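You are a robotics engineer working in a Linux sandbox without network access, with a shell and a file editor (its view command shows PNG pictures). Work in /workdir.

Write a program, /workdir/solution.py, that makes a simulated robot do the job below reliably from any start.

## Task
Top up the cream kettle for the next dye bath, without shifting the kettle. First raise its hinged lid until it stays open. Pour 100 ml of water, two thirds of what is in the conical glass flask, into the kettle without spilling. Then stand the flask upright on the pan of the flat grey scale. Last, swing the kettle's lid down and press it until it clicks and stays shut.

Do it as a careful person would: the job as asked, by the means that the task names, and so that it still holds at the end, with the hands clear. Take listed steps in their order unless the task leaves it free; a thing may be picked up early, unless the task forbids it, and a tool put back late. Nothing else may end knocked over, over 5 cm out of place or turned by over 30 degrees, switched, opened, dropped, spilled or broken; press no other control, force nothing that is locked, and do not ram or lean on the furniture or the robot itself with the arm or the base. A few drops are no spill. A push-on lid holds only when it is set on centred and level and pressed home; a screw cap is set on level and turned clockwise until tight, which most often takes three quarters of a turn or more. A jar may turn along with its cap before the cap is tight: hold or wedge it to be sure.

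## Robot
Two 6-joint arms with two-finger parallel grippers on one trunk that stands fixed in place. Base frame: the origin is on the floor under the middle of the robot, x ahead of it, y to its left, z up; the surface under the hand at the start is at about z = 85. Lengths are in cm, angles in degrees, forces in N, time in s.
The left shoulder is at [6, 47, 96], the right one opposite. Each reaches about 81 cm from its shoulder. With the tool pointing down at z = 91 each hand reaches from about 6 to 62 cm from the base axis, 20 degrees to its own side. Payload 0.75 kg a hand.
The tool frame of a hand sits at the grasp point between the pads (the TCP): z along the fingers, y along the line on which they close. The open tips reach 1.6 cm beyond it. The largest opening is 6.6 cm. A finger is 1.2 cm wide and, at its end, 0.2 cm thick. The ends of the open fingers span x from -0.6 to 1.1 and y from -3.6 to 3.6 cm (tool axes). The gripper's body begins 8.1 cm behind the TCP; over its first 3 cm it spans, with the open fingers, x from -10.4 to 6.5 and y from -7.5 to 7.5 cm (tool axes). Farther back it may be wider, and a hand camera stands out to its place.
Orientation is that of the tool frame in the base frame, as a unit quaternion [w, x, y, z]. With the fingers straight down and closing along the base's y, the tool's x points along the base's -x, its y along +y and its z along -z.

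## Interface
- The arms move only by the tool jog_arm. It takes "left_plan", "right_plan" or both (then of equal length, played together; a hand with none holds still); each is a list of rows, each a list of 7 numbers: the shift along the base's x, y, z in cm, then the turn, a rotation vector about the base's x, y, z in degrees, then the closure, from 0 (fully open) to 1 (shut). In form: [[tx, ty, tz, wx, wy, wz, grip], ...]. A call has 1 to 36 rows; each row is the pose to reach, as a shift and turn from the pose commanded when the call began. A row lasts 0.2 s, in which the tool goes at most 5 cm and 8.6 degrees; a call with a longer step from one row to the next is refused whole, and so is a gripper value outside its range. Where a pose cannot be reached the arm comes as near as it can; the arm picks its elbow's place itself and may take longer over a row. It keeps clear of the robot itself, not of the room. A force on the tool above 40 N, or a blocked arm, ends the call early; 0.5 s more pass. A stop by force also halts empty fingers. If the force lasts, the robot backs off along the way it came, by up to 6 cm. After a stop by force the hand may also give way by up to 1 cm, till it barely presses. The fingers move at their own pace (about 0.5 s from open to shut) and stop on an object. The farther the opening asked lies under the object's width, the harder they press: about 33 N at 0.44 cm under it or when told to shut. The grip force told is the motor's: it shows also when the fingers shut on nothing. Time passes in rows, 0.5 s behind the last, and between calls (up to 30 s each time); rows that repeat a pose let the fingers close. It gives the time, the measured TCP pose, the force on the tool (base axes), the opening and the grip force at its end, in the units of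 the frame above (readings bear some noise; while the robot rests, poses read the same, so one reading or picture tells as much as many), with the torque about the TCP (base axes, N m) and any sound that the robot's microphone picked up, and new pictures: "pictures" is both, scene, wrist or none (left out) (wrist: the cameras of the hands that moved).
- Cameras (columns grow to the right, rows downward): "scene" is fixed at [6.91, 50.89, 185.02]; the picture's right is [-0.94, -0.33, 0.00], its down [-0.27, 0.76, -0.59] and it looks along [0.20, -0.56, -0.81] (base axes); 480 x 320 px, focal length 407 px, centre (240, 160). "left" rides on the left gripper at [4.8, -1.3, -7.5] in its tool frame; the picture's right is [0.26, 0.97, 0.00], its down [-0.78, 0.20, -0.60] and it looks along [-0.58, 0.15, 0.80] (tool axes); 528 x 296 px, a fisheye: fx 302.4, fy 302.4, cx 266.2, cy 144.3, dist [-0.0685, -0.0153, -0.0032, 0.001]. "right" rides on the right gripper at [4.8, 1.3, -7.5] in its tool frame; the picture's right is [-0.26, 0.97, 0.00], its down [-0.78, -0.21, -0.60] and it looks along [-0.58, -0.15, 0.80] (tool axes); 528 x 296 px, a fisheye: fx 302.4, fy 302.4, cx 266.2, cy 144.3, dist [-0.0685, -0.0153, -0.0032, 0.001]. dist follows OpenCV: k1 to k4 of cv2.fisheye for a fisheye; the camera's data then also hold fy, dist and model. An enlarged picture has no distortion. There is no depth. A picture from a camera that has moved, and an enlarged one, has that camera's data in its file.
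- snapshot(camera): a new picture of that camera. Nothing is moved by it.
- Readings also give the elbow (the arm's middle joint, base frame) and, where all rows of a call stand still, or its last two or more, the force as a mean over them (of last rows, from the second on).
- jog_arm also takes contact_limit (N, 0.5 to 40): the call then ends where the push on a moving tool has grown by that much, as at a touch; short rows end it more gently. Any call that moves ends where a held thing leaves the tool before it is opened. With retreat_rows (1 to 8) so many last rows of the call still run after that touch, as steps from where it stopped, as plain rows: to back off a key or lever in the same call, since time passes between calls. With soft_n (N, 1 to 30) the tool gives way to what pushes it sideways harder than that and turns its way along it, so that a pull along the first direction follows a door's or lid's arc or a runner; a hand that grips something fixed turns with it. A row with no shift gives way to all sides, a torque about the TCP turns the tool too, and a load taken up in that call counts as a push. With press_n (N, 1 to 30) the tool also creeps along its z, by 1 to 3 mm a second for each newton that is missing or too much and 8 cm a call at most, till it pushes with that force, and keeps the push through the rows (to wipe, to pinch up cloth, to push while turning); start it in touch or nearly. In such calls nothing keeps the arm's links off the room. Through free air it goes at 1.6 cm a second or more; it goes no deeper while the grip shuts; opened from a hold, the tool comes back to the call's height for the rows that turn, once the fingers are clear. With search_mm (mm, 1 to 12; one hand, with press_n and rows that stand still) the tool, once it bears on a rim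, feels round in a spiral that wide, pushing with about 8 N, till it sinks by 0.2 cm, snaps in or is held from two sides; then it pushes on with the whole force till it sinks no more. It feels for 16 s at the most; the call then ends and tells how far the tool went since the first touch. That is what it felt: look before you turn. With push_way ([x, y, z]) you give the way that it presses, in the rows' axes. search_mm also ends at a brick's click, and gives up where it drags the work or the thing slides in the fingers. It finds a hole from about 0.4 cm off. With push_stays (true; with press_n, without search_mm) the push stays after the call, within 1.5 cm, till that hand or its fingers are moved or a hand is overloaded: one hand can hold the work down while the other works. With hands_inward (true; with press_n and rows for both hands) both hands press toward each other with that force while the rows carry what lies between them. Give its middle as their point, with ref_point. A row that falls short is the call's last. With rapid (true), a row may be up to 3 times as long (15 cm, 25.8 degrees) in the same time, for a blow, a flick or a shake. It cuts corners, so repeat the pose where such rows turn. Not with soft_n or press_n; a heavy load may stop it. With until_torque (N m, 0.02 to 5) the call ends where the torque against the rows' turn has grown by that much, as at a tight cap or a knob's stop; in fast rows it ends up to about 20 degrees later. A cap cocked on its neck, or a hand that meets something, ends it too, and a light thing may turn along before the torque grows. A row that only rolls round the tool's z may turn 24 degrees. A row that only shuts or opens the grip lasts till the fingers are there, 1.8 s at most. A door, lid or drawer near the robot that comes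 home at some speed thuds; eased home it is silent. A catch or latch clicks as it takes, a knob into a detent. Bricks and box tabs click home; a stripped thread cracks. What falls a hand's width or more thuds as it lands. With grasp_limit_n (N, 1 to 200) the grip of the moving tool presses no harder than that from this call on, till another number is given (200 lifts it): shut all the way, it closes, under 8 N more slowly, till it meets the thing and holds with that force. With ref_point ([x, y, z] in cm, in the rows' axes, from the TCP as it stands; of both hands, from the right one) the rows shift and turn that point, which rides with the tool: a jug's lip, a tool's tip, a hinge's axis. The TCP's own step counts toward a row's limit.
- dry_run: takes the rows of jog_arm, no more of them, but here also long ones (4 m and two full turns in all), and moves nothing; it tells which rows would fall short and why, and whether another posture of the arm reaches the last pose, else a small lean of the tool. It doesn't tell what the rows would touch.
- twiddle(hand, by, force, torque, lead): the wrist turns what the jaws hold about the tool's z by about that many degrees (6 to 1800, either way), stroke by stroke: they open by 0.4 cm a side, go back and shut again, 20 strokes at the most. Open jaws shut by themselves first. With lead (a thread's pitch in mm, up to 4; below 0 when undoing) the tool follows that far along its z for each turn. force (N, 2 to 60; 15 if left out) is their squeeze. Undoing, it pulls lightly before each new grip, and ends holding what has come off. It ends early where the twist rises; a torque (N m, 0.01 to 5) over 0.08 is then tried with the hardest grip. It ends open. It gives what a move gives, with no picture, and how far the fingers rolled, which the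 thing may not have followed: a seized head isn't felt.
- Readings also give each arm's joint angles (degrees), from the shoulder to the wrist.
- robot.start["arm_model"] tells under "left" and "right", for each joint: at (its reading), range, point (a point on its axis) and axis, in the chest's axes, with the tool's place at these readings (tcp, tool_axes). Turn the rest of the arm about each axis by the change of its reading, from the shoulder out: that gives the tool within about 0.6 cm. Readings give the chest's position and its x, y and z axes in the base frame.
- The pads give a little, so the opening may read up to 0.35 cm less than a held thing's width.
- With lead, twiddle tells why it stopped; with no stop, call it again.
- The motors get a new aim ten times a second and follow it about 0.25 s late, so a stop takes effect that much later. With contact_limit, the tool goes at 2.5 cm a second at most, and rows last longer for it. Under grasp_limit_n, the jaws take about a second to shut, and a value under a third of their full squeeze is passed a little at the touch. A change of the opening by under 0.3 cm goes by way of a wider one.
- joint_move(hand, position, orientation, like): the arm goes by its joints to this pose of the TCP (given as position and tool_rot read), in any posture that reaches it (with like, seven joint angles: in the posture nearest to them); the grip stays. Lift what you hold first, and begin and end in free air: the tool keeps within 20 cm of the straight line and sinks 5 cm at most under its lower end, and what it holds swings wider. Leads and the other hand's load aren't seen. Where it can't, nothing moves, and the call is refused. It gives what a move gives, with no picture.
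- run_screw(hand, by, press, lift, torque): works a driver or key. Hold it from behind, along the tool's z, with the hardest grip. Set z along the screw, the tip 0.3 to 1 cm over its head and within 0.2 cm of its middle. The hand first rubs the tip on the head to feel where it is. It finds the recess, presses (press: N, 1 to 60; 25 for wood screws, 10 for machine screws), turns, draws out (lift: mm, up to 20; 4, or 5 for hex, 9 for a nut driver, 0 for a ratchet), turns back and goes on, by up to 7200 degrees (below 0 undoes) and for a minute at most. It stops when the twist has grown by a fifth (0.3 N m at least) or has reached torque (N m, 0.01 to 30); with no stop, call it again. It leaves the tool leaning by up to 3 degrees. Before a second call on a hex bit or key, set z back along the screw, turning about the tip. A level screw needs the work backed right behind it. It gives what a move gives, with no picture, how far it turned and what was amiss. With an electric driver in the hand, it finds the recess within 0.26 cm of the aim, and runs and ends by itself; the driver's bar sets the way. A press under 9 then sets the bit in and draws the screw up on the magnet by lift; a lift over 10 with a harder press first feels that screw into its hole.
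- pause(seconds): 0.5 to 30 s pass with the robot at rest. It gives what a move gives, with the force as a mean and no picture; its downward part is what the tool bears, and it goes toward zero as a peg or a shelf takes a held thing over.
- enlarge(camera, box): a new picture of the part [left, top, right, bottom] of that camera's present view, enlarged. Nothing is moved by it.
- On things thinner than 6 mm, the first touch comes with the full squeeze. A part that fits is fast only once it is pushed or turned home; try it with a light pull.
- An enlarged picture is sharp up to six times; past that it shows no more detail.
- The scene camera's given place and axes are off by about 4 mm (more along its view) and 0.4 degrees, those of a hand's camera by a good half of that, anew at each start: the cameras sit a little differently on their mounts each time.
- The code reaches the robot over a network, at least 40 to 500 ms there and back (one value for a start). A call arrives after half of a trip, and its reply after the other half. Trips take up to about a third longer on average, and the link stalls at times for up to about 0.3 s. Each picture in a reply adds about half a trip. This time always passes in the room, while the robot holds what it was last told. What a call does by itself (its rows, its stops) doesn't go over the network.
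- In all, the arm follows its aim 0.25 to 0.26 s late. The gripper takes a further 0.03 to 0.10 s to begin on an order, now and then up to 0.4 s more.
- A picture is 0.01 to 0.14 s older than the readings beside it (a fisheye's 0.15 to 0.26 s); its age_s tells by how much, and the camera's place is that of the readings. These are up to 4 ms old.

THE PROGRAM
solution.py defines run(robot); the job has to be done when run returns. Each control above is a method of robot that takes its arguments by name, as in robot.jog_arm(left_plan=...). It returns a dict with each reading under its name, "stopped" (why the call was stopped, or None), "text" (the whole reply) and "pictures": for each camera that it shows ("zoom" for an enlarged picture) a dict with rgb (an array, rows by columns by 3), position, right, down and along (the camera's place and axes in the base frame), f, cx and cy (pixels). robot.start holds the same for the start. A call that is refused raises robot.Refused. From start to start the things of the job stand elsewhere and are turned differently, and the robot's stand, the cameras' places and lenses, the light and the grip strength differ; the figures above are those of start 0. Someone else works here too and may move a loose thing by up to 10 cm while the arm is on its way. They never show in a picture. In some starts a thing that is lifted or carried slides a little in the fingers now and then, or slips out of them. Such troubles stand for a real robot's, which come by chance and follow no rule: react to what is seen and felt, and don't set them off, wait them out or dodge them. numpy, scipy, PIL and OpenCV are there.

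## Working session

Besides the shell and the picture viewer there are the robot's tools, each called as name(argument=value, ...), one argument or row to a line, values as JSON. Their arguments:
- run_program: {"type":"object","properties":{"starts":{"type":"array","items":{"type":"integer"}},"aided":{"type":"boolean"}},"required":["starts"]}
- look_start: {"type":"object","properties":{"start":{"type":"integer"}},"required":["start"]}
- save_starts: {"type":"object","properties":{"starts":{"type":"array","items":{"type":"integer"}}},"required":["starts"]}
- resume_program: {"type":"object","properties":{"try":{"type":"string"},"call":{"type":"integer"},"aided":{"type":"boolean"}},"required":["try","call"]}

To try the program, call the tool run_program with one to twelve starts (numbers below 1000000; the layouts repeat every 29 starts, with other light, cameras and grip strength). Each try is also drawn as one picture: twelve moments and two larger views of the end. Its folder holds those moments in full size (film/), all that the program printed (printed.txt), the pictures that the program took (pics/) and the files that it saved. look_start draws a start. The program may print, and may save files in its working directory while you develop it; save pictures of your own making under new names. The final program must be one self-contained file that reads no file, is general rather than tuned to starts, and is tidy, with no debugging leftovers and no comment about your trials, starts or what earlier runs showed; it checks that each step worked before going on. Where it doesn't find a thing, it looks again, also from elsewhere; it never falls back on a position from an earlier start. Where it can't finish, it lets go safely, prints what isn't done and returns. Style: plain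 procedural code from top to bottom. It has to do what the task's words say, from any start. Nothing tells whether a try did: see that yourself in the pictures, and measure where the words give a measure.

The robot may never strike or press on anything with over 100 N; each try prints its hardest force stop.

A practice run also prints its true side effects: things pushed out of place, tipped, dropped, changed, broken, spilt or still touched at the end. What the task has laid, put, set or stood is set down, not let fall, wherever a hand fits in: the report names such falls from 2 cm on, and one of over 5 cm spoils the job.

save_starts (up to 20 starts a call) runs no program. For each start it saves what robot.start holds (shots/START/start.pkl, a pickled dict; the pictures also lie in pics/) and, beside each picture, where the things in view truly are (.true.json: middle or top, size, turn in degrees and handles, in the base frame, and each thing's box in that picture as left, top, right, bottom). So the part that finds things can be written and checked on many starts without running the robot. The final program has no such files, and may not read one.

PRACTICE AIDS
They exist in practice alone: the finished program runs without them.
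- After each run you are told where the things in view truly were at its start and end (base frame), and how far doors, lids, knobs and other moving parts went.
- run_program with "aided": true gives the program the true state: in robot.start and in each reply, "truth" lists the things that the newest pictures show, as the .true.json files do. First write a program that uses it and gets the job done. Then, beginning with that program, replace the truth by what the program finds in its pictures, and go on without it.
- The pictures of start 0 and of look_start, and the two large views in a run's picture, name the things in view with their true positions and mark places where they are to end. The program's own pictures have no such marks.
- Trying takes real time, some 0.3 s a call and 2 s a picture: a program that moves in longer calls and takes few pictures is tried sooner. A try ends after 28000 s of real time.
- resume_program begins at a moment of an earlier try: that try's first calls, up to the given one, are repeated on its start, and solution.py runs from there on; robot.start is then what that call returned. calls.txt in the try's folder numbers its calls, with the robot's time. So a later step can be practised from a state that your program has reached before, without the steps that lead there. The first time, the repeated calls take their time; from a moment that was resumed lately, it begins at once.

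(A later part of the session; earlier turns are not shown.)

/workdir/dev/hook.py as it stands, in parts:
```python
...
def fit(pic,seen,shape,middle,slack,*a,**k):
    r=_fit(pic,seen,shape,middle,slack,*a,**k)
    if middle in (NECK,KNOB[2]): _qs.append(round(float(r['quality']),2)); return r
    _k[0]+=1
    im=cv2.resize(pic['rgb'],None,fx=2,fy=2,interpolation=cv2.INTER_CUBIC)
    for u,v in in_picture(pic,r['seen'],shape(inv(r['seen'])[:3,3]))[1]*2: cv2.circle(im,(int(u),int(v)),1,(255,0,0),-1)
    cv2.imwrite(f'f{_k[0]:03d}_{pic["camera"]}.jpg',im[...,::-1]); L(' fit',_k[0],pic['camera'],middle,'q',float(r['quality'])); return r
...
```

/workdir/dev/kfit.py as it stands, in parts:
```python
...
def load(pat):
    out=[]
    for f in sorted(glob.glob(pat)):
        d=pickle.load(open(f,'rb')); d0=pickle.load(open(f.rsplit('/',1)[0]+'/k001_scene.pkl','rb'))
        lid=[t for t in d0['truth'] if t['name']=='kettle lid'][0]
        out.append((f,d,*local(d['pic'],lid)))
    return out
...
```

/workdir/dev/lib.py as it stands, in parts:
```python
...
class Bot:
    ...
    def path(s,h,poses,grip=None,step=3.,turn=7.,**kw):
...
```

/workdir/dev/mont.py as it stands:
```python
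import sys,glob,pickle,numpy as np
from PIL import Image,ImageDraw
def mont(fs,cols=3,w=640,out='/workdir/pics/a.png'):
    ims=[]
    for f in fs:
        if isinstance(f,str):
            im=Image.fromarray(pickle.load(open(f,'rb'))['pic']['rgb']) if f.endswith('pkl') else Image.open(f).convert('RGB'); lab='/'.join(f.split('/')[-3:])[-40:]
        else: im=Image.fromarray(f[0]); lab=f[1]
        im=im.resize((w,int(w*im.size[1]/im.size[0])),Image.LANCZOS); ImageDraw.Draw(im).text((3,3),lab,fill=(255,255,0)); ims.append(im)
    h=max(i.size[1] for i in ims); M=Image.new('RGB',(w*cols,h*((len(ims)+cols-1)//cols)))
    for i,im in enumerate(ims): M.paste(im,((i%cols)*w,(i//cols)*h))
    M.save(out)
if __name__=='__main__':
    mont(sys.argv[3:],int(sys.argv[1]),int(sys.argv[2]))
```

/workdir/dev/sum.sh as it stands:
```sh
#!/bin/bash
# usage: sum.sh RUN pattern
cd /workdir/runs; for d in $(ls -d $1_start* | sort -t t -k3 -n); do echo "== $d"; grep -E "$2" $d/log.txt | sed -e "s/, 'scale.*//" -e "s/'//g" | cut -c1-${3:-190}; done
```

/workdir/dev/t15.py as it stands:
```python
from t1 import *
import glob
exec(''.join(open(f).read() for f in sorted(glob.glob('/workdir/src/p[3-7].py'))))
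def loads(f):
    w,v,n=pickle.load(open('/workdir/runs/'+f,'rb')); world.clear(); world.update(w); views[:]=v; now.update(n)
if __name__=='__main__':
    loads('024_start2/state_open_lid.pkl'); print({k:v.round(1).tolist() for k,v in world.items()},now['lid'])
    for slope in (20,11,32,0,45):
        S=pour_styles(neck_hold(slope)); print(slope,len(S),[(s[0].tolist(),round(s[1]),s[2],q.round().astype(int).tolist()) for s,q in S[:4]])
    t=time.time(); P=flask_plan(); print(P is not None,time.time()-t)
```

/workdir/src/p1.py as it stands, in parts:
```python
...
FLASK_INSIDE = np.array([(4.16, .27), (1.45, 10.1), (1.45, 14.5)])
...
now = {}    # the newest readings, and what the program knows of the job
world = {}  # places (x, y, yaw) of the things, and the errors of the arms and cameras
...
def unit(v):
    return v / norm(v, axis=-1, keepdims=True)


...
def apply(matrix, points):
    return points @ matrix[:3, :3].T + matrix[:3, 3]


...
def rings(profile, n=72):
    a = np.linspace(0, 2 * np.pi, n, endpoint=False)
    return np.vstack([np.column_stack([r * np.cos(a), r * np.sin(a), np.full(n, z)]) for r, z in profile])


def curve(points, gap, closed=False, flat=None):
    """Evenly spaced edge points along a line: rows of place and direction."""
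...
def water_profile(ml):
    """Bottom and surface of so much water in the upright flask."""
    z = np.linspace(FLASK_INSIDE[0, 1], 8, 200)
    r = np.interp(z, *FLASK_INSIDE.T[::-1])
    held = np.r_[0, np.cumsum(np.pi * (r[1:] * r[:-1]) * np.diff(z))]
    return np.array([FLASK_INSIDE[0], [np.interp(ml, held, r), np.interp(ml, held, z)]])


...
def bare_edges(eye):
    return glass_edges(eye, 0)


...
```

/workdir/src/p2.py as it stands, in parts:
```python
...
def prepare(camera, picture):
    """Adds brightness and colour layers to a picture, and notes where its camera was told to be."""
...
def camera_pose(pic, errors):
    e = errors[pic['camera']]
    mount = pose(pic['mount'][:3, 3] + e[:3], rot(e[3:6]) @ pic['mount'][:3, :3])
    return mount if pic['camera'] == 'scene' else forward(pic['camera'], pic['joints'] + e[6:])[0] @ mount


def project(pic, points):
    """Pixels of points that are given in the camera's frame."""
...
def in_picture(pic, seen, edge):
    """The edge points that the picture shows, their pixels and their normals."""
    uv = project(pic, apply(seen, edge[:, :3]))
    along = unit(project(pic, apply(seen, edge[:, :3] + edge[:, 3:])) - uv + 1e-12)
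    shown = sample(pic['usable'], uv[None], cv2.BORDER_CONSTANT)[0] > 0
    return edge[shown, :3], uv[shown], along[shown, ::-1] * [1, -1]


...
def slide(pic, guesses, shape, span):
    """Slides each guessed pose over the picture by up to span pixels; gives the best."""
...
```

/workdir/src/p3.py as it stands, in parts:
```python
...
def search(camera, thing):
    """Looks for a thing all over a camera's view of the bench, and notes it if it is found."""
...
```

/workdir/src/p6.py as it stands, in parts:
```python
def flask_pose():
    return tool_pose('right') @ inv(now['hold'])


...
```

run_program(
  starts=[2,6,7,12,13,16,17,19],
  aided=true,
)

```text
start 2: the program ran to its end; ended at 193 s after 152 calls; force stops 0; side effects: none; picture: runs/025_start2/film.png
truly, at the start (base frame, cm): kettle lid middle [47.5, 14.4, 104.9], turned to -0.0 degrees (shut 0.0, open 82.0); conical flask middle [36.8, -32.0, 92.2], turned 67.0 degrees; kettle middle [48.6, 11.8, 94.8], turned -65.0 degrees; yarn scale pan top [50.8, -15.0, 86.8], turned -90.0 degrees; wad of wool waste middle [34.5, -50.5, 85.7], turned 10.0 degrees; wad of wool waste middle [40.0, -53.5, 85.7], turned -40.0 degrees; wad of wool waste middle [46.0, -51.5, 85.7], turned -90.0 degrees; yarn scale tare button middle [40.4, -20.5, 86.9], slid to -0.0 (shut 0.0, open 0.2); empty paper tube middle [55.0, -64.0, 86.4], turned 90.0 degrees; lint roller middle [65.2, -34.9, 87.6], turned 0.0 degrees
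truly, at the end (base frame, cm): kettle lid middle [47.4, 14.3, 104.9], turned to -0.0 degrees (shut 0.0, open 82.0); conical flask middle [50.6, -14.8, 94.0], turned 62.0 degrees; kettle middle [48.5, 11.7, 94.8], turned -66.0 degrees; yarn scale pan top [50.8, -15.0, 86.8], turned -90.0 degrees; wad of wool waste middle [34.5, -50.5, 85.7], turned 10.0 degrees; wad of wool waste middle [40.0, -53.5, 85.7], turned -40.0 degrees; wad of wool waste middle [46.0, -51.5, 85.7], turned -90.0 degrees
truly, parts that move: kettle lid turns from 0 (shut) to 82 (open) degrees: -0 at the start, -0 to 82 on the way, -0 at the end; yarn scale tare button slides from 0 (shut) to 2 (open) mm: -0 at the start, -0 to -0 on the way, -0 at the end; kettle switch turns from 0 (shut) to 14 (open) degrees: -0 at the start, -0 to -0 on the way, 0 at the end; lint roller drum turns from 0 (shut) to 360 (open) degrees: -0 at the start, -0 to -0 on the way, -0 at the end; stapler arm turns from 0 (shut) to 9 (open) degrees: -0 at the start, -0 to -0 on the way, -0 at the end
Done: about 99 ml poured, the flask on the scale, the lid shut.

start 6: the program ran to its end; ended at 231 s after 169 calls; force stops 0; side effects: none; picture: runs/025_start6/film.png
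truly, at the start (base frame, cm): kettle lid middle [32.3, 5.7, 104.9], turned to -0.0 degrees (shut 0.0, open 82.0); conical flask middle [25.8, -25.2, 92.2], turned 74.0 degrees; kettle middle [35.1, 6.0, 94.8], turned 8.0 degrees; yarn scale pan top [45.8, -15.0, 86.8], turned -90.0 degrees; wad of wool waste middle [29.5, -50.5, 85.7], turned 10.0 degrees; wad of wool waste middle [35.0, -53.5, 85.7], turned -40.0 degrees; wad of wool waste middle [41.0, -51.5, 85.7], turned -90.0 degrees; empty paper tube middle [50.0, -64.0, 86.4], turned 90.0 degrees; yarn scale tare button middle [35.4, -20.5, 86.9], slid to -0.0 (shut 0.0, open 0.2); lint roller middle [60.2, -34.9, 87.6], turned 0.0 degrees; threaded madder yarn cop middle [70.0, -59.0, 101.8], turned -90.0 degrees; rust yarn cop middle [53.5, 72.5, 87.6], turned 83.0 degrees
truly, at the end (base frame, cm): kettle lid middle [32.3, 5.8, 104.9], turned to -0.0 degrees (shut 0.0, open 82.0); conical flask middle [45.8, -15.3, 94.0], turned 43.0 degrees; kettle middle [35.1, 6.1, 94.8], turned 7.0 degrees; yarn scale pan top [45.8, -15.0, 86.8], turned -90.0 degrees; wad of wool waste middle [29.5, -50.5, 85.7], turned 10.0 degrees; wad of wool waste middle [35.0, -53.5, 85.7], turned -40.0 degrees; wad of wool waste middle [41.0, -51.5, 85.7], turned -90.0 degrees; threaded madder yarn cop middle [70.0, -59.0, 101.8], turned -90.0 degrees; empty paper tube middle [50.0, -64.0, 86.4], turned 90.0 degrees; lint roller middle [60.2, -34.9, 87.6], turned 0.0 degrees
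truly, parts that move: kettle lid turns from 0 (shut) to 82 (open) degrees: -0 at the start, -0 to 82 on the way, -0 at the end; yarn scale tare button slides from 0 (shut) to 2 (open) mm: -0 at the start, -0 to -0 on the way, -0 at the end; kettle switch turns from 0 (shut) to 14 (open) degrees: -0 at the start, -0 to -0 on the way, 0 at the end; lint roller drum turns from 0 (shut) to 360 (open) degrees: -0 at the start, -0 to -0 on the way, -0 at the end
Done: about 106 ml poured, the flask on the scale, the lid shut.

start 7: the program ran to its end; ended at 206 s after 183 calls; force stops 0; side effects: none; picture: runs/025_start7/film.png
truly, at the start (base frame, cm): kettle lid middle [39.4, 10.2, 104.9], turned to -0.0 degrees (shut 0.0, open 82.0); conical flask middle [37.9, -32.5, 92.2], turned 75.0 degrees; kettle middle [40.3, 12.9, 94.8], turned 72.0 degrees; yarn scale pan top [45.8, -10.0, 86.8], turned -90.0 degrees; wad of wool waste middle [29.5, -45.5, 85.7], turned 10.0 degrees; wad of wool waste middle [35.0, -48.5, 85.7], turned -40.0 degrees; wad of wool waste middle [41.0, -46.5, 85.7], turned -90.0 degrees; empty paper tube middle [50.0, -59.0, 86.4], turned 90.0 degrees; lint roller middle [60.2, -29.9, 87.6], turned 0.0 degrees; threaded madder yarn cop middle [70.0, -54.0, 101.8], turned -90.0 degrees; yarn scale tare button middle [35.4, -15.5, 86.9], slid to -0.0 (shut 0.0, open 0.2)
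truly, at the end (base frame, cm): kettle lid middle [39.5, 10.8, 104.9], turned to -0.0 degrees (shut 0.0, open 82.0); conical flask middle [45.8, -9.9, 94.0], turned 103.0 degrees; kettle middle [40.4, 13.5, 94.8], turned 72.0 degrees; yarn scale pan top [45.8, -10.0, 86.8], turned -90.0 degrees; wad of wool waste middle [35.0, -48.5, 85.7], turned -40.0 degrees; wad of wool waste middle [41.0, -46.5, 85.7], turned -90.0 degrees; wad of wool waste middle [29.5, -45.5, 85.7], turned 10.0 degrees; threaded madder yarn cop middle [70.0, -54.0, 101.8], turned -90.0 degrees; empty paper tube middle [50.0, -59.0, 86.4], turned 90.0 degrees
truly, parts that move: kettle lid turns from 0 (shut) to 82 (open) degrees: -0 at the start, -0 to 75.2 on the way, -0 at the end; yarn scale tare button slides from 0 (shut) to 2 (open) mm: -0 at the start, -0 to -0 on the way, -0 at the end; kettle switch turns from 0 (shut) to 14 (open) degrees: -0 at the start, -0 to -0 on the way, 0 at the end; lint roller drum turns from 0 (shut) to 360 (open) degrees: -0 at the start, -0 to -0 on the way, -0 at the end; left bench drawer slides from 0 (shut) to 330 (open) mm: 0 at the start, 0 to 0 on the way, 0 at the end; stapler arm turns from 0 (shut) to 9 (open) degrees: -0 at the start, -0 to -0 on the way, -0 at the end
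Done: about 126 ml poured, the flask on the scale, the lid shut.

start 12: the program ran to its end; ended at 321 s after 247 calls; force stops 0; side effects: none; picture: runs/025_start12/film.png
truly, at the start (base frame, cm): kettle lid middle [31.9, 16.5, 104.9], turned to -0.0 degrees (shut 0.0, open 82.0); conical flask middle [34.0, -38.5, 92.2], turned 151.0 degrees; kettle middle [32.7, 13.8, 94.8], turned -74.0 degrees; yarn scale pan top [45.8, -15.0, 86.8], turned -90.0 degrees; wad of wool waste middle [29.5, -50.5, 85.7], turned 10.0 degrees; wad of wool waste middle [35.0, -53.5, 85.7], turned -40.0 degrees; wad of wool waste middle [41.0, -51.5, 85.7], turned -90.0 degrees; empty paper tube middle [50.0, -64.0, 86.4], turned 90.0 degrees; yarn scale tare button middle [35.4, -20.5, 86.9], slid to -0.0 (shut 0.0, open 0.2); lint roller middle [60.2, -34.9, 87.6], turned 0.0 degrees; threaded madder yarn cop middle [70.0, -59.0, 101.8], turned -90.0 degrees; rust yarn cop middle [53.5, 72.5, 87.6], turned 83.0 degrees
truly, at the end (base frame, cm): kettle lid middle [33.3, 11.7, 110.6], turned to 81.8 degrees (shut 0.0, open 82.0); conical flask middle [45.8, -15.0, 94.0], turned 161.0 degrees; kettle middle [32.7, 13.7, 94.8], turned -75.0 degrees; yarn scale pan top [45.8, -15.0, 86.8], turned -90.0 degrees; wad of wool waste middle [41.0, -51.5, 85.7], turned -90.0 degrees; wad of wool waste middle [35.0, -53.5, 85.7], turned -40.0 degrees; wad of wool waste middle [29.5, -50.5, 85.7], turned 10.0 degrees; threaded madder yarn cop middle [70.0, -59.0, 101.8], turned -90.0 degrees; lint roller middle [60.2, -34.9, 87.6], turned 0.0 degrees; empty paper tube middle [50.0, -64.0, 86.4], turned 90.0 degrees
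truly, parts that move: kettle lid turns from 0 (shut) to 82 (open) degrees: -0 at the start, -0 to 82 on the way, 81.8 at the end; yarn scale tare button slides from 0 (shut) to 2 (open) mm: -0 at the start, -0 to -0 on the way, -0 at the end; kettle switch turns from 0 (shut) to 14 (open) degrees: -0 at the start, -0 to -0 on the way, 0 at the end; lint roller drum turns from 0 (shut) to 360 (open) degrees: -0 at the start, -0 to -0 on the way, -0 at the end; stapler arm turns from 0 (shut) to 9 (open) degrees: -0 at the start, -0 to -0 on the way, -0 at the end
Stopped: the knob of the lid could not be pinched. Not done: shutting the lid.

start 13: the program ran to its end; ended at 294 s after 183 calls; force stops 0; side effects: none; picture: runs/025_start13/film.png
truly, at the start (base frame, cm): kettle lid middle [37.5, 16.1, 104.9], turned to -0.0 degrees (shut 0.0, open 82.0); conical flask middle [33.1, -39.3, 92.2], turned -171.0 degrees; kettle middle [35.4, 14.2, 94.8], turned -136.0 degrees; yarn scale pan top [45.8, -15.0, 86.8], turned -90.0 degrees; wad of wool waste middle [29.5, -50.5, 85.7], turned 10.0 degrees; wad of wool waste middle [35.0, -53.5, 85.7], turned -40.0 degrees; wad of wool waste middle [41.0, -51.5, 85.7], turned -90.0 degrees; empty paper tube middle [50.0, -64.0, 86.4], turned 90.0 degrees; yarn scale tare button middle [35.4, -20.5, 86.9], slid to -0.0 (shut 0.0, open 0.2); lint roller middle [60.2, -34.9, 87.6], turned 0.0 degrees; kettle switch middle [27.0, 19.5, 87.2], turned to -0.0 degrees (shut 0.0, open 14.0); rust yarn cop middle [53.5, 72.5, 87.6], turned 83.0 degrees; threaded madder yarn cop middle [70.0, -59.0, 101.8], turned -90.0 degrees
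truly, at the end (base frame, cm): kettle lid middle [37.5, 16.4, 104.9], turned to -0.0 degrees (shut 0.0, open 82.0); conical flask middle [45.9, -15.0, 94.0], turned 170.0 degrees; kettle middle [35.5, 14.5, 94.8], turned -137.0 degrees; yarn scale pan top [45.8, -15.0, 86.8], turned -90.0 degrees; wad of wool waste middle [41.0, -51.5, 85.7], turned -90.0 degrees; wad of wool waste middle [35.0, -53.5, 85.7], turned -40.0 degrees; wad of wool waste middle [29.5, -50.5, 85.7], turned 10.0 degrees; threaded madder yarn cop middle [70.0, -59.0, 101.8], turned -90.0 degrees; lint roller middle [60.2, -34.9, 87.6], turned 0.0 degrees; empty paper tube middle [50.0, -64.0, 86.4], turned 90.0 degrees
truly, parts that move: kettle lid turns from 0 (shut) to 82 (open) degrees: -0 at the start, -0 to 82 on the way, -0 at the end; yarn scale tare button slides from 0 (shut) to 2 (open) mm: -0 at the start, -0 to -0 on the way, -0 at the end; kettle switch turns from 0 (shut) to 14 (open) degrees: -0 at the start, -0 to -0 on the way, 0 at the end; lint roller drum turns from 0 (shut) to 360 (open) degrees: -0 at the start, -0 to -0 on the way, -0 at the end; stapler arm turns from 0 (shut) to 9 (open) degrees: -0 at the start, -0 to -0 on the way, -0 at the end; reel crank turns from 0 (shut) to 360 (open) degrees: 0 at the start, 0 to 0 on the way, 0 at the end
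Done: about 107 ml poured, the flask on the scale, the lid shut.

start 16: the program ran to its end; ended at 226 s after 170 calls; force stops 0; side effects: none; picture: runs/025_start16/film.png
truly, at the start (base frame, cm): kettle lid middle [36.5, 12.1, 104.9], turned to -0.0 degrees (shut 0.0, open 82.0); conical flask middle [36.5, -35.3, 92.2], turned -171.0 degrees; kettle middle [37.6, 9.5, 94.8], turned -65.0 degrees; yarn scale pan top [45.8, -15.0, 86.8], turned -90.0 degrees; wad of wool waste middle [29.5, -50.5, 85.7], turned 10.0 degrees; wad of wool waste middle [35.0, -53.5, 85.7], turned -40.0 degrees; wad of wool waste middle [41.0, -51.5, 85.7], turned -90.0 degrees; empty paper tube middle [50.0, -64.0, 86.4], turned 90.0 degrees; yarn scale tare button middle [35.4, -20.5, 86.9], slid to -0.0 (shut 0.0, open 0.2); lint roller middle [60.2, -34.9, 87.6], turned 0.0 degrees; threaded madder yarn cop middle [70.0, -59.0, 101.8], turned -90.0 degrees; rust yarn cop middle [53.5, 72.5, 87.6], turned 83.0 degrees
truly, at the end (base frame, cm): kettle lid middle [36.4, 12.0, 104.9], turned to -0.0 degrees (shut 0.0, open 82.0); conical flask middle [46.1, -15.0, 94.0], turned -136.0 degrees; kettle middle [37.5, 9.4, 94.8], turned -66.0 degrees; yarn scale pan top [45.8, -15.0, 86.8], turned -90.0 degrees; wad of wool waste middle [35.0, -53.5, 85.7], turned -40.0 degrees; wad of wool waste middle [29.5, -50.5, 85.7], turned 10.0 degrees; wad of wool waste middle [41.0, -51.5, 85.7], turned -90.0 degrees; threaded madder yarn cop middle [70.0, -59.0, 101.8], turned -90.0 degrees; lint roller middle [60.2, -34.9, 87.6], turned 0.0 degrees; empty paper tube middle [50.0, -64.0, 86.4], turned 90.0 degrees; rust yarn cop middle [53.5, 72.5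, 87.6], turned 83.0 degrees
truly, parts that move: kettle lid turns from 0 (shut) to 82 (open) degrees: -0 at the start, -0 to 82 on the way, -0 at the end; yarn scale tare button slides from 0 (shut) to 2 (open) mm: -0 at the start, -0 to -0 on the way, -0 at the end; kettle switch turns from 0 (shut) to 14 (open) degrees: -0 at the start, -0 to -0 on the way, 0 at the end; lint roller drum turns from 0 (shut) to 360 (open) degrees: -0 at the start, -0 to -0 on the way, -0 at the end; stapler arm turns from 0 (shut) to 9 (open) degrees: -0 at the start, -0 to -0 on the way, -0 at the end
Done: about 101 ml poured, the flask on the scale, the lid shut.

start 17: the program ran to its end; ended at 230 s after 187 calls; force stops 0; side effects: none; picture: runs/025_start17/film.png
truly, at the start (base frame, cm): kettle lid middle [34.0, 15.1, 104.9], turned to -0.0 degrees (shut 0.0, open 82.0); conical flask middle [42.1, -27.3, 92.2], turned -26.0 degrees; kettle middle [31.4, 14.0, 94.8], turned -156.0 degrees; yarn scale pan top [45.8, -10.0, 86.8], turned -90.0 degrees; wad of wool waste middle [29.5, -45.5, 85.7], turned 10.0 degrees; wad of wool waste middle [35.0, -48.5, 85.7], turned -40.0 degrees; wad of wool waste middle [41.0, -46.5, 85.7], turned -90.0 degrees; empty paper tube middle [50.0, -59.0, 86.4], turned 90.0 degrees; kettle switch middle [25.3, 21.9, 87.2], turned to -0.0 degrees (shut 0.0, open 14.0); lint roller middle [60.2, -29.9, 87.6], turned 0.0 degrees; yarn scale tare button middle [35.4, -15.5, 86.9], slid to -0.0 (shut 0.0, open 0.2); threaded madder yarn cop middle [70.0, -54.0, 101.8], turned -90.0 degrees
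truly, at the end (base frame, cm): kettle lid middle [34.0, 15.3, 104.9], turned to -0.0 degrees (shut 0.0, open 82.0); conical flask middle [45.9, -9.8, 94.0], turned 45.0 degrees; kettle middle [31.4, 14.2, 94.8], turned -155.0 degrees; yarn scale pan top [45.8, -10.0, 86.8], turned -90.0 degrees; wad of wool waste middle [35.0, -48.5, 85.7], turned -40.0 degrees; wad of wool waste middle [41.0, -46.5, 85.7], turned -90.0 degrees; wad of wool waste middle [29.5, -45.5, 85.7], turned 10.0 degrees; empty paper tube middle [50.0, -59.0, 86.4], turned 90.0 degrees; threaded madder yarn cop middle [70.0, -54.0, 101.8], turned -90.0 degrees
truly, parts that move: kettle lid turns from 0 (shut) to 82 (open) degrees: -0 at the start, -0 to 82 on the way, -0 at the end; kettle switch turns from 0 (shut) to 14 (open) degrees: -0 at the start, -0 to -0 on the way, 0 at the end; yarn scale tare button slides from 0 (shut) to 2 (open) mm: -0 at the start, -0 to -0 on the way, -0 at the end; lint roller drum turns from 0 (shut) to 360 (open) degrees: -0 at the start, -0 to -0 on the way, -0 at the end; stapler arm turns from 0 (shut) to 9 (open) degrees: -0 at the start, -0 to -0 on the way, -0 at the end; left bench drawer slides from 0 (shut) to 330 (open) mm: 0 at the start, 0 to 0 on the way, 0 at the end
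Done: about 96 ml poured, the flask on the scale, the lid shut.

start 19: the program ran to its end; ended at 206 s after 167 calls; force stops 0; side effects: none; picture: runs/025_start19/film.png
truly, at the start (base frame, cm): kettle lid middle [44.7, 10.1, 104.9], turned to -0.0 degrees (shut 0.0, open 82.0); conical flask middle [34.5, -45.8, 92.2], turned -62.0 degrees; kettle middle [44.6, 7.3, 94.8], turned -92.0 degrees; yarn scale pan top [45.8, -20.0, 86.8], turned -90.0 degrees; wad of wool waste middle [29.5, -55.5, 85.7], turned 10.0 degrees; wad of wool waste middle [35.0, -58.5, 85.7], turned -40.0 degrees; wad of wool waste middle [41.0, -56.5, 85.7], turned -90.0 degrees; yarn scale tare button middle [35.4, -25.5, 86.9], slid to -0.0 (shut 0.0, open 0.2); lint roller middle [60.2, -39.9, 87.6], turned 0.0 degrees; empty paper tube middle [50.0, -69.0, 86.4], turned 90.0 degrees; rust yarn cop middle [53.5, 67.5, 87.6], turned 83.0 degrees; yarn scale middle [44.0, -20.0, 85.9], turned -90.0 degrees
truly, at the end (base frame, cm): kettle lid middle [44.7, 10.0, 104.9], turned to -0.0 degrees (shut 0.0, open 82.0); conical flask middle [45.9, -19.7, 94.0], turned -41.0 degrees; kettle middle [44.5, 7.2, 94.8], turned -92.0 degrees; yarn scale pan top [45.8, -20.0, 86.8], turned -90.0 degrees; wad of wool waste middle [29.5, -55.5, 85.7], turned 10.0 degrees; wad of wool waste middle [41.0, -56.5, 85.7], turned -90.0 degrees; wad of wool waste middle [35.0, -58.5, 85.7], turned -40.0 degrees; lint roller middle [60.2, -39.9, 87.6], turned 0.0 degrees
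truly, parts that move: kettle lid turns from 0 (shut) to 82 (open) degrees: -0 at the start, -0 to 81.9 on the way, -0 at the end; yarn scale tare button slides from 0 (shut) to 2 (open) mm: -0 at the start, -0 to -0 on the way, -0 at the end; kettle switch turns from 0 (shut) to 14 (open) degrees: -0 at the start, -0 to -0 on the way, 0 at the end; lint roller drum turns from 0 (shut) to 360 (open) degrees: -0 at the start, -0 to -0 on the way, -0 at the end; stapler arm turns from 0 (shut) to 9 (open) degrees: -0 at the start, -0 to -0 on the way, -0 at the end
Done: about 97 ml poured, the flask on the scale, the lid shut.
```

```bash
cd /workdir && dev/sum.sh 025 '<< (water_left|pour )' 400 | sed -e 's/\[0\..*\] {lid.*flask:/T/' -e 's/{lid.*flask:/T/' | tr '\n' ' ' | sed 's/==/\n/g'; python3 dev/mont.py 4 380 runs/025_start*/display.png; echo; grep -E '<< (see_knob|pinch|swing|let_go)|click' runs/025_start7/log.txt | sed -e "s/, 'flask.*//" | cut -c1-170; echo;  grep -A400 'SAVED weigh' runs/025_start12/log.txt | grep -E '<< |REFUSED|remember' | sed -e "s/, 'flask.*//" | cut -c1-170 | head -24
```

```text
 025_start2 [124.9] << pour 92.67 T [27.9, 12.7, 104.0, 1.0] [134.8] << water_left 51.0  T [50.2, -14.9, 99.5, 3.0] 
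 025_start6 [133.5] << pour 92.21 T [24.7, -9.3, 109.1, 1.0] [144.5] << water_left 57.0  T [46.1, -14.7, 99.5, 0.0] [177.6] << pour 93.63 T [23.3, -9.6, 109.3, 0.0] [189.2] << water_left 44.0  T [45.9, -15.1, 99.3, 1.0] 
 025_start7 [153.3] << pour 91.92 T [47.4, -3.0, 107.4, 1.0] [163.4] << water_left 24.0  T [46.2, -10.1, 99.0, 3.0] 
 025_start12 [155.4] << pour 92.48 T [24.9, 0.8, 114.4, 2.0] [167.8] << water_left 55.0  T [45.6, -15.4, 98.7, 1.0] [199.8] << pour 93.49 T [24.8, 0.7, 114.6, 1.0] [211.7] << water_left 47.0  T [45.8, -15.5, 99.0, 1.0] 
 025_start13 [168.7] << pour 92.48 T [27.1, 2.1, 114.8, 3.0] [183.9] << water_left 66.0  T [45.4, -15.9, 99.0, 4.0] [220.0] << pour 94.86 T [27.0, 2.5, 114.9, 0.0] [234.7] << water_left 43.0  T [45.7, -15.4, 98.9, 1.0] 
 025_start16 [119.0] << pour 92.02 T [45.9, 2.2, 116.9, 0.0] [132.4] << water_left 58.0  T [45.4, -15.4, 99.4, 2.0] [164.6] << pour 93.52 T [44.5, 0.9, 116.8, 1.0] [176.5] << water_left 49.0  T [46.0, -15.1, 99.1, 0.0] 
 025_start17 [137.1] << pour 92.33 T [44.9, 0.1, 109.3, 0.0] [145.4] << water_left 58.0  T [45.7, -9.9, 99.5, 3.0] [173.6] << pour 93.67 T [46.9, 1.5, 104.2, 3.0] [181.8] << water_left 54.0  T [46.1, -10.3, 99.3, 0.0] 
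 025_start19 [138.9] << pour 92.3 T [27.3, 5.3, 117.0, 4.0] [149.5] << water_left 53.0  T [45.4, -19.8, 99.5, 3.0] 
[32.2] << see_knob [0.0, -0.14, 0.21, 0.12] [0.67, 0.0, 0.0, 0.0, 0.0, 0.0] {'lid': -0.0, 'kettle': [39.4, 10.2, 72.0]
[33.7] << see_knob [0.0, 0.06, 0.03, 0.1] [0.65] {'lid': -0.0, 'kettle': [39.4, 10.2, 72.0]
[34.8] << see_knob [0.0, -0.04, 0.04, 0.06] [0.62] {'lid': -0.0, 'kettle': [39.4, 10.2, 72.0]
[38.1] << pinch_knob [-0.04, 0.04, 0.06] [0.62] {'lid': 0.0, 'kettle': [39.3, 10.2, 72.0]
[44.1] << swing   {'lid': 75.2, 'kettle': [39.4, 10.4, 74.0]
[45.1] << see_knob [80.16, -0.29, 0.09, -0.02] [0.34, 0.47, 0.47, 0.42] {'lid': 75.2, 'kettle': [39.4, 10.4, 74.0]
[46.3] << swing   {'lid': 73.8, 'kettle': [39.5, 10.6, 75.0]
[47.7]  call 45 jog_arm left 3 q [-48, -3, 104, 49, 20, 46] F [1.0, 0.9, -6.2] w 4.6 0.0  heard: click
[50.5] << see_knob [0.0, 0.24, 0.23, -0.14] [0.68, 0.23, 0.25, 0.22, 0.23, 0.22] {'lid': -0.0, 'kettle': [39.5, 10.6, 75.0]
[50.5] << let_go_of_knob   {'lid': -0.0, 'kettle': [39.5, 10.6, 75.0]
[56.6] << see_knob [0.0, 0.01, 0.37, 0.02] [0.64, 0.0, 0.0, 0.0, 0.0, 0.0] {'lid': -0.0, 'kettle': [39.5, 10.6, 75.0]
[58.2] << see_knob [0.0, 0.04, 0.22, 0.03] [0.63] {'lid': -0.0, 'kettle': [39.5, 10.6, 75.0]
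[59.3] << see_knob [0.0, 0.15, 0.31, 0.03] [0.59] {'lid': -0.0, 'kettle': [39.5, 10.6, 75.0]
[62.8] << see_knob [0.0, 0.05, 0.32, 0.04] [0.59] {'lid': -0.0, 'kettle': [39.5, 10.6, 75.0]
[66.1] << see_knob [0.0, -0.0, 0.33, 0.14] [0.59] {'lid': -0.0, 'kettle': [39.5, 10.6, 75.0]
[69.0] << pinch_knob [-0.0, 0.33, 0.14] [0.59] {'lid': 0.2, 'kettle': [39.5, 10.6, 75.0]
[74.8] << swing   {'lid': 69.7, 'kettle': [39.6, 10.8, 73.0]
[75.9] << see_knob [76.88, -0.06, 0.02, -0.04] [0.6, 0.31, 0.32, 0.32] {'lid': 70.5, 'kettle': [39.6, 10.8, 73.0]
[77.1] << swing   {'lid': 74.0, 'kettle': [39.6, 10.8, 72.0]
[81.3] << see_knob [80.59, 0.09, -0.03, -0.02] [0.0, 0.32, 0.58, 0.43, 0.34, 0.24] {'lid': 74.2, 'kettle': [39.6, 10.8, 72.0]
[81.3] << let_go_of_knob   {'lid': 74.2, 'kettle': [39.6, 10.8, 72.0]
[149.5]  call 132 jog_arm right 7 q [71, 40, 57, 98, -60, 30] F [8.8, 25.7, 0.3] w 3.15 27.3  heard: click
[181.1] << see_knob None [0.0, 0.21, 0.25, 0.22, 0.21, 0.22] {'lid': -0.0, 'kettle': [39.6, 10.8, 72.0]
[188.1] << see_knob [0.0, 0.05, 0.58, 0.02] [0.65, 0.0, 0.0, 0.0, 0.0, 0.0] {'lid': -0.0, 'kettle': [39.6, 10.8, 72.0]
[189.6] << see_knob [0.0, 0.18, 0.47, -0.02] [0.65] {'lid': -0.0, 'kettle': [39.6, 10.8, 72.0]
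[190.7] << see_knob [0.0, 0.21, 0.46, -0.03] [0.64] {'lid': -0.0, 'kettle': [39.6, 10.8, 72.0]
[193.9] << pinch_knob [0.21, 0.46, -0.03] [0.64] {'lid': -0.0, 'kettle': [39.6, 10.8, 72.0]
[194.9] << swing   {'lid': 0.6, 'kettle': [39.5, 10.8, 72.0]
[200.1] << see_knob [0.0, 0.02, 0.37, 0.04] [0.67, 0.0, 0.0, 0.0, 0.0, 0.0] {'lid': -0.0, 'kettle': [39.5, 10.8, 72.0]
[200.1] << let_go_of_knob   {'lid': -0.0, 'kettle': [39.5, 10.8, 72.0]

[237.3] << see_knob [81.78, 0.11, 0.05, -0.14] [0.0, 0.19, 0.21, 0.35, 0.4, 0.22] {'lid': 81.8, 'kettle': [32.0, 16.4, -75.0]
[237.3]  remember kettle [30.93, 16.67, -74.42] left [0.07, -0.04, -0.18, -0.1, 0.13, -0.0, -1.2, -0.2, 0.59, 2.08, 1.12, -0.99] misfit [1.8, 4.2, 0.7, 2.0, 3.3, 2.5, 1.2
[237.3] << has_moved False  {'lid': 81.8, 'kettle': [32.0, 16.4, -75.0]
[239.7] << see_knob [82.0, 0.23, 0.07, -0.1] [0.33, 0.22, 0.25] {'lid': 81.8, 'kettle': [32.0, 16.4, -75.0]
[244.2] << see_knob None [0.27, 0.19, 0.1] {'lid': 81.8, 'kettle': [32.0, 16.4, -75.0]
[244.2] << pinch_knob None [0.27, 0.19, 0.1] {'lid': 81.8, 'kettle': [32.0, 16.4, -75.0]
[249.1] << see_knob [81.58, 0.11, 0.04, -0.08] [0.0, 0.18, 0.2, 0.36, 0.39, 0.22] {'lid': 81.8, 'kettle': [32.0, 16.4, -75.0]
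[249.1] << let_go_of_knob   {'lid': 81.8, 'kettle': [32.0, 16.4, -75.0]
[249.1] << has_moved False  {'lid': 81.8, 'kettle': [32.0, 16.4, -75.0]
[254.3] << see_knob [81.72, 0.15, 0.05, -0.05] [0.0, 0.18, 0.3, 0.35, 0.39, 0.27] {'lid': 81.8, 'kettle': [32.0, 16.4, -75.0]
[254.3]  remember kettle [30.91, 16.68, -74.43] left [0.06, -0.02, -0.21, -0.06, 0.16, -0.01, -1.22, -0.25, 0.62, 2.08, 1.12, -0.97] misfit [1.8, 4.2, 0.7, 1.9, 3.3, 2.5,
[254.3] << has_moved False  {'lid': 81.8, 'kettle': [32.0, 16.4, -75.0]
[256.7] << see_knob [81.93, 0.21, 0.06, -0.03] [0.32, 0.18, 0.24] {'lid': 81.8, 'kettle': [32.0, 16.4, -75.0]
[261.2] << see_knob None [0.25, 0.2, 0.25] {'lid': 81.8, 'kettle': [32.0, 16.4, -75.0]
[261.2] << pinch_knob None [0.25, 0.2, 0.25] {'lid': 81.8, 'kettle': [32.0, 16.4, -75.0]
[266.1] << see_knob [81.75, 0.13, 0.05, -0.07] [0.0, 0.2, 0.28, 0.19, 0.42, 0.32] {'lid': 81.8, 'kettle': [32.0, 16.4, -75.0]
[266.1] << let_go_of_knob   {'lid': 81.8, 'kettle': [32.0, 16.4, -75.0]
[266.1] << has_moved False  {'lid': 81.8, 'kettle': [32.0, 16.4, -75.0]
[271.4] << see_knob [81.71, 0.11, 0.03, 0.02] [0.0, 0.18, 0.25, 0.34, 0.38, 0.22] {'lid': 81.8, 'kettle': [32.0, 16.4, -75.0]
[271.4]  remember kettle [30.91, 16.68, -74.46] left [0.06, -0.01, -0.24, -0.02, 0.18, -0.01, -1.23, -0.25, 0.62, 2.09, 1.14, -0.94] misfit [1.8, 4.2, 0.7, 1.8, 3.3, 2.5,
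[271.4] << has_moved False  {'lid': 81.8, 'kettle': [32.0, 16.4, -75.0]
[273.7] << see_knob [81.94, 0.25, 0.08, -0.06] [0.35, 0.18, 0.23] {'lid': 81.8, 'kettle': [32.0, 16.4, -75.0]
[276.2] << see_knob None [0.26, 0.17, 0.27] {'lid': 81.8, 'kettle': [32.0, 16.4, -75.0]
[276.2] << pinch_knob None [0.26, 0.17, 0.27] {'lid': 81.8, 'kettle': [32.0, 16.4, -75.0]
```

View /workdir/pics/a.png

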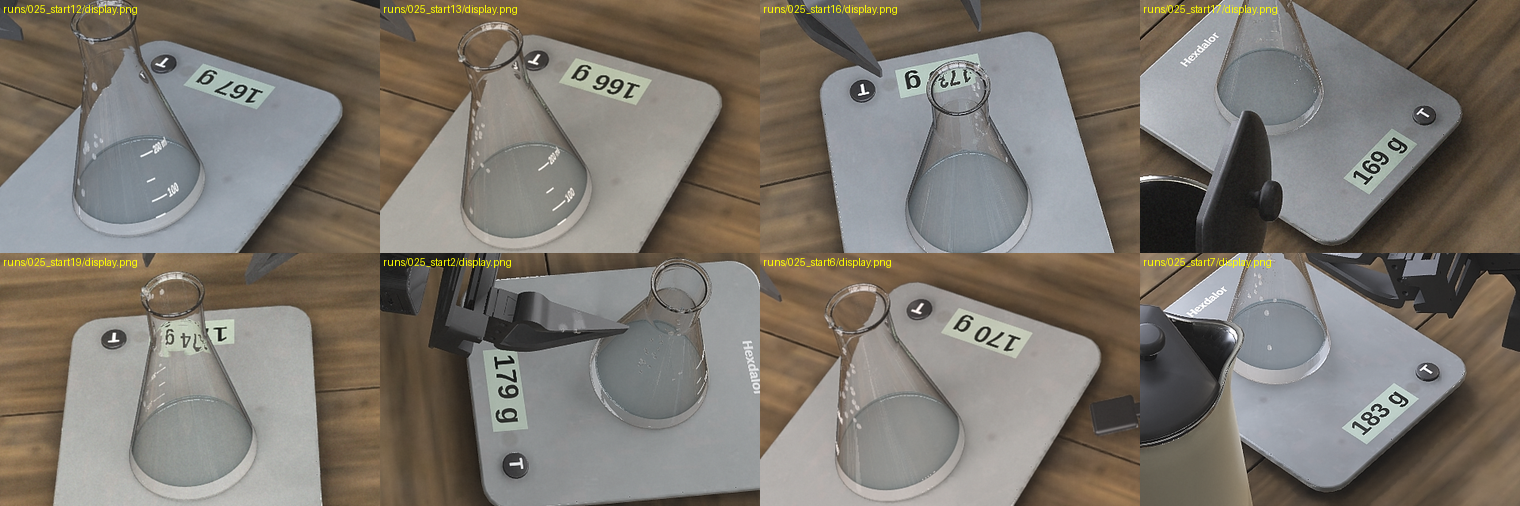

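```bash
cd /workdir && cat > dev/pick.py <<'E'
import sys,glob,re,os
def pics_in(run,func):
    """files k###.pkl taken inside calls of func, grouped by call"""
    d='/workdir/runs/'+run; out=[]; last=0; 
    ks={int(os.path.basename(f)[1:4]):f for f in glob.glob(d+'/k*.pkl')}
    import pickle
    lines=open(d+'/log.txt').read().split('\n'); T=[]
    for l in lines:
        if l.endswith('>> '+func): t0=float(l[1:l.index(']')])
        if '<< '+func+' ' in l: T.append((t0,float(l[1:l.index(']')]),l))
    tk={k:pickle.load(open(f,'rb'))['now']['t'] for k,f in ks.items()}
    return [([ks[k] for k in sorted(ks) if a-.06<=tk[k]<=b+.06],l) for a,b,l in T]
E
cd dev; python3 - <<'E'
from pick import *; from mont import mont
import re
def ov(run):
    L=open(f'/workdir/runs/{run}/log.txt').read(); seg=L[L.rindex('>> water_left'):]; n=int(re.search(r' fit (\d+) scene',seg).group(1)); return f'/workdir/runs/{run}/f{n:03d}_scene.jpg'
fs=[ov(r) for r in ('025_start7','025_start17','024_start0','025_start12','025_start2','024_start1')]
P=pics_in('025_start12','pinch_knob')[1][0]; fs+=[f for f in P if 'left' in f][-3:]
mont(fs,3,620)
E
```

```text
(no output)
```

View /workdir/pics/a.png

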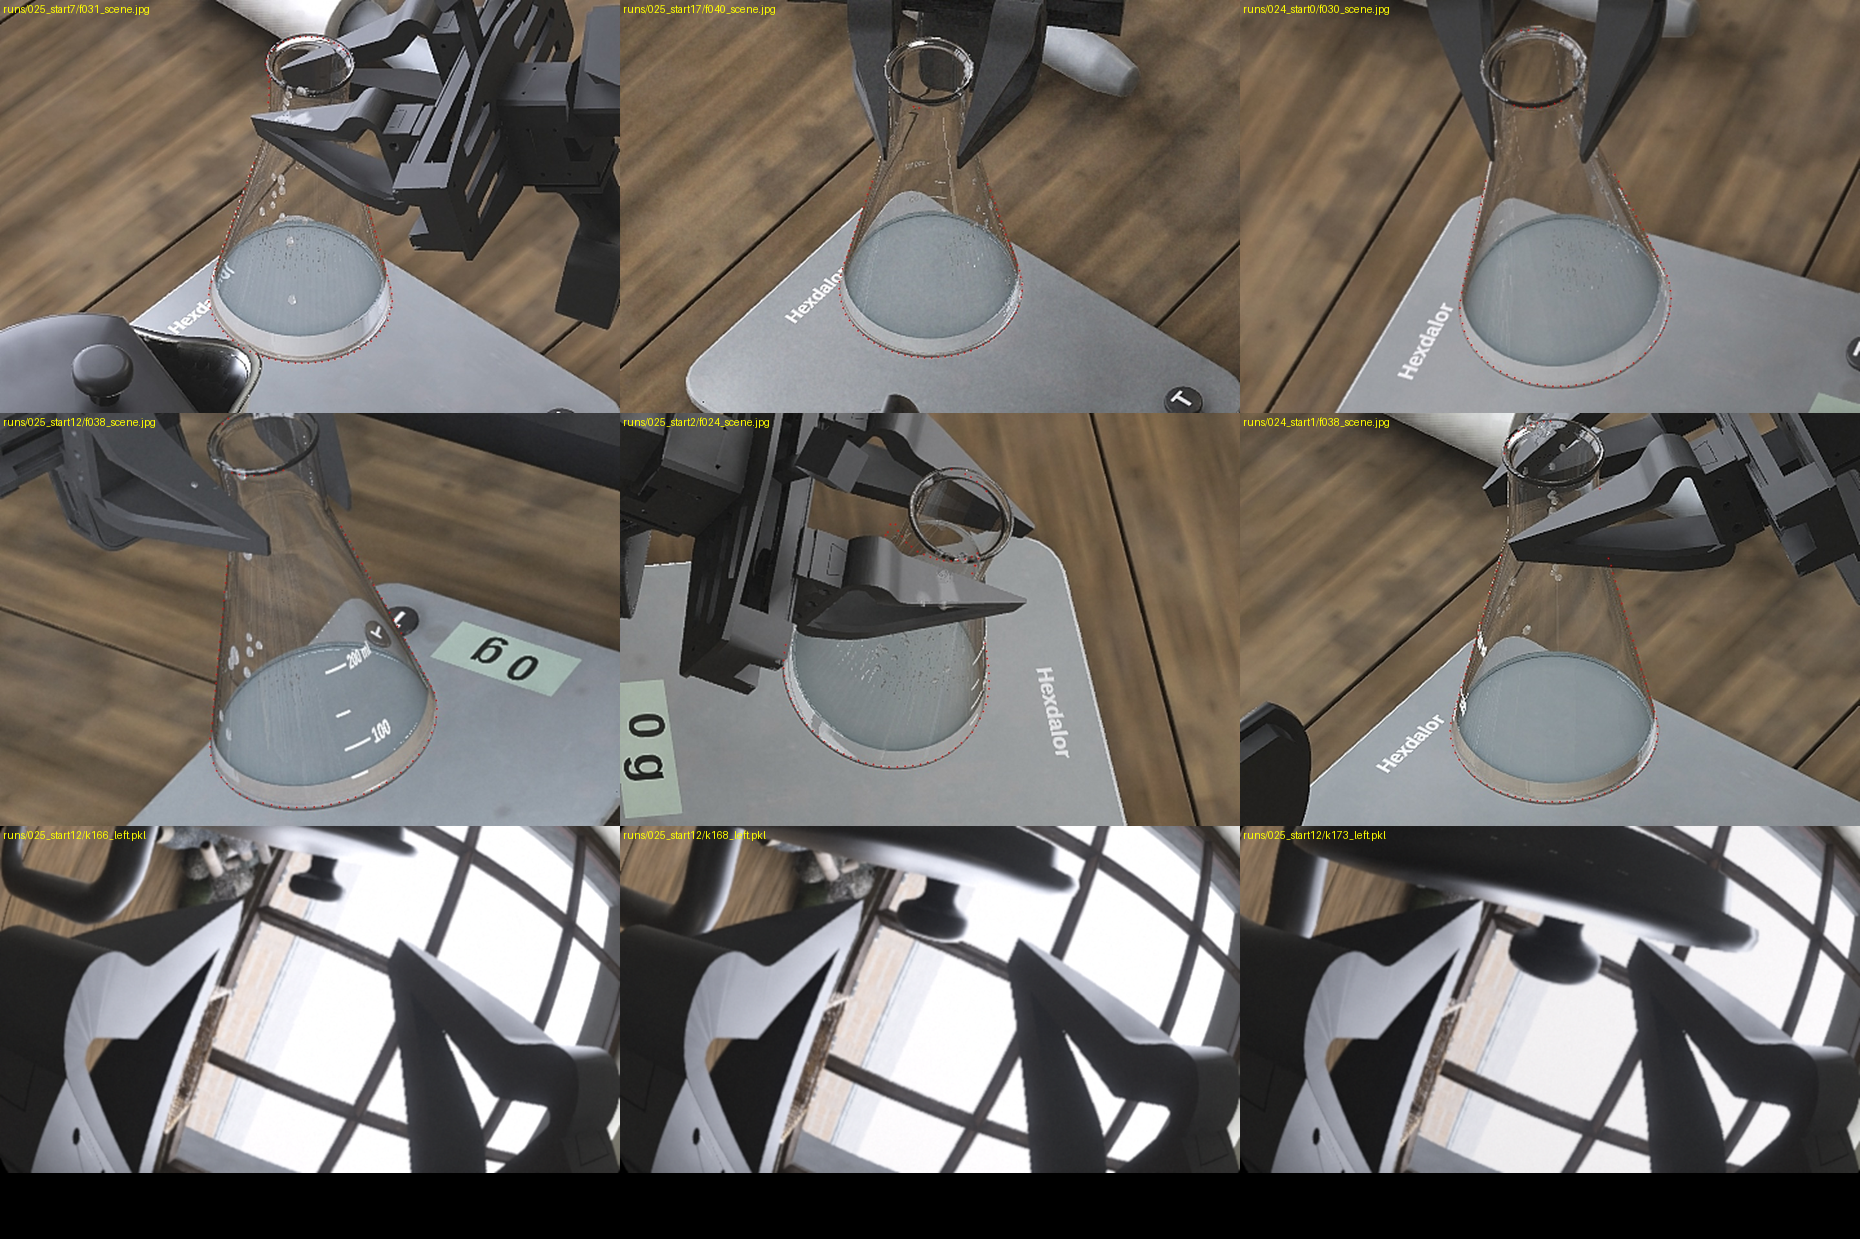

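```bash
cd /workdir/dev && cat > t18.py <<'E'
from t15 import *
from pick import pics_in
from mont import mont
TRUE={'024_start0':48,'024_start1':41,'024_start3':48,'024_start4':50,'024_start5':51,'025_start12':42,'025_start13':41,'025_start16':48,'025_start17':44,'025_start19':49,'025_start2':54,'025_start6':45,'025_start7':58}
def loadk(f,mask=True):
    d=pickle.load(open(f,'rb')); world.clear(); world.update(d['world']); now.update(d['now']); p=d['pic']; u=p['usable']; q=prepare(p['camera'],p)
    if mask: q['usable']=u
    return q
def level_pics(run): return [f for f in pics_in(run,'water_left')[-1][0] if 'scene' in f][-3:]
def true_flask():
    return [t for t in now['truth'] if t['name']=='conical flask'][0]
if __name__=='__main__':
  ims=[]
  for run in ('025_start7','025_start17','025_start12','024_start3'):
    pic=loadk(level_pics(run)[-1],False); seen=inv(camera_pose(pic,world))@flask_pose()
    r=fit(pic,slide(pic,[seen],bare_edges,30),bare_edges,6,[.5,.5,.5,2,2,.01]); eye=inv(r['seen'])[:3,3]
    u,v=project(pic,apply(r['seen'],np.r_[unit(eye[:2])*2.5,.5])).astype(int)
    S=7; im=cv2.resize(pic['rgb'],None,fx=S,fy=S,interpolation=cv2.INTER_CUBIC)
    for e,c in ((bare_edges(eye),(255,0,0)),(curve(rings(water_profile(TRUE[run])[1:]),.5,True),(0,255,0)),(curve(rings(FLASK_INSIDE[:1]),.5,True),(0,0,255))):
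        for a,b in in_picture(pic,r['seen'],e)[1]*S: cv2.circle(im,(int(a),int(b)),2,c,-1)
    ims.append((np.ascontiguousarray(im[max(0,v-45)*S:(v+35)*S,max(0,u-90)*S:(u+90)*S]),run))
  print(true_flask()); mont(ims,2,900)
E
python3 t18.py
```

```text
{'name': 'conical flask', 'centre': [45.7, -15.0, 98.8], 'size': [8.4, 8.4, 14.5], 'yaw': 87.0, 'tilt': 0, 'foot_top_z': [91.5, 106.1]}
```

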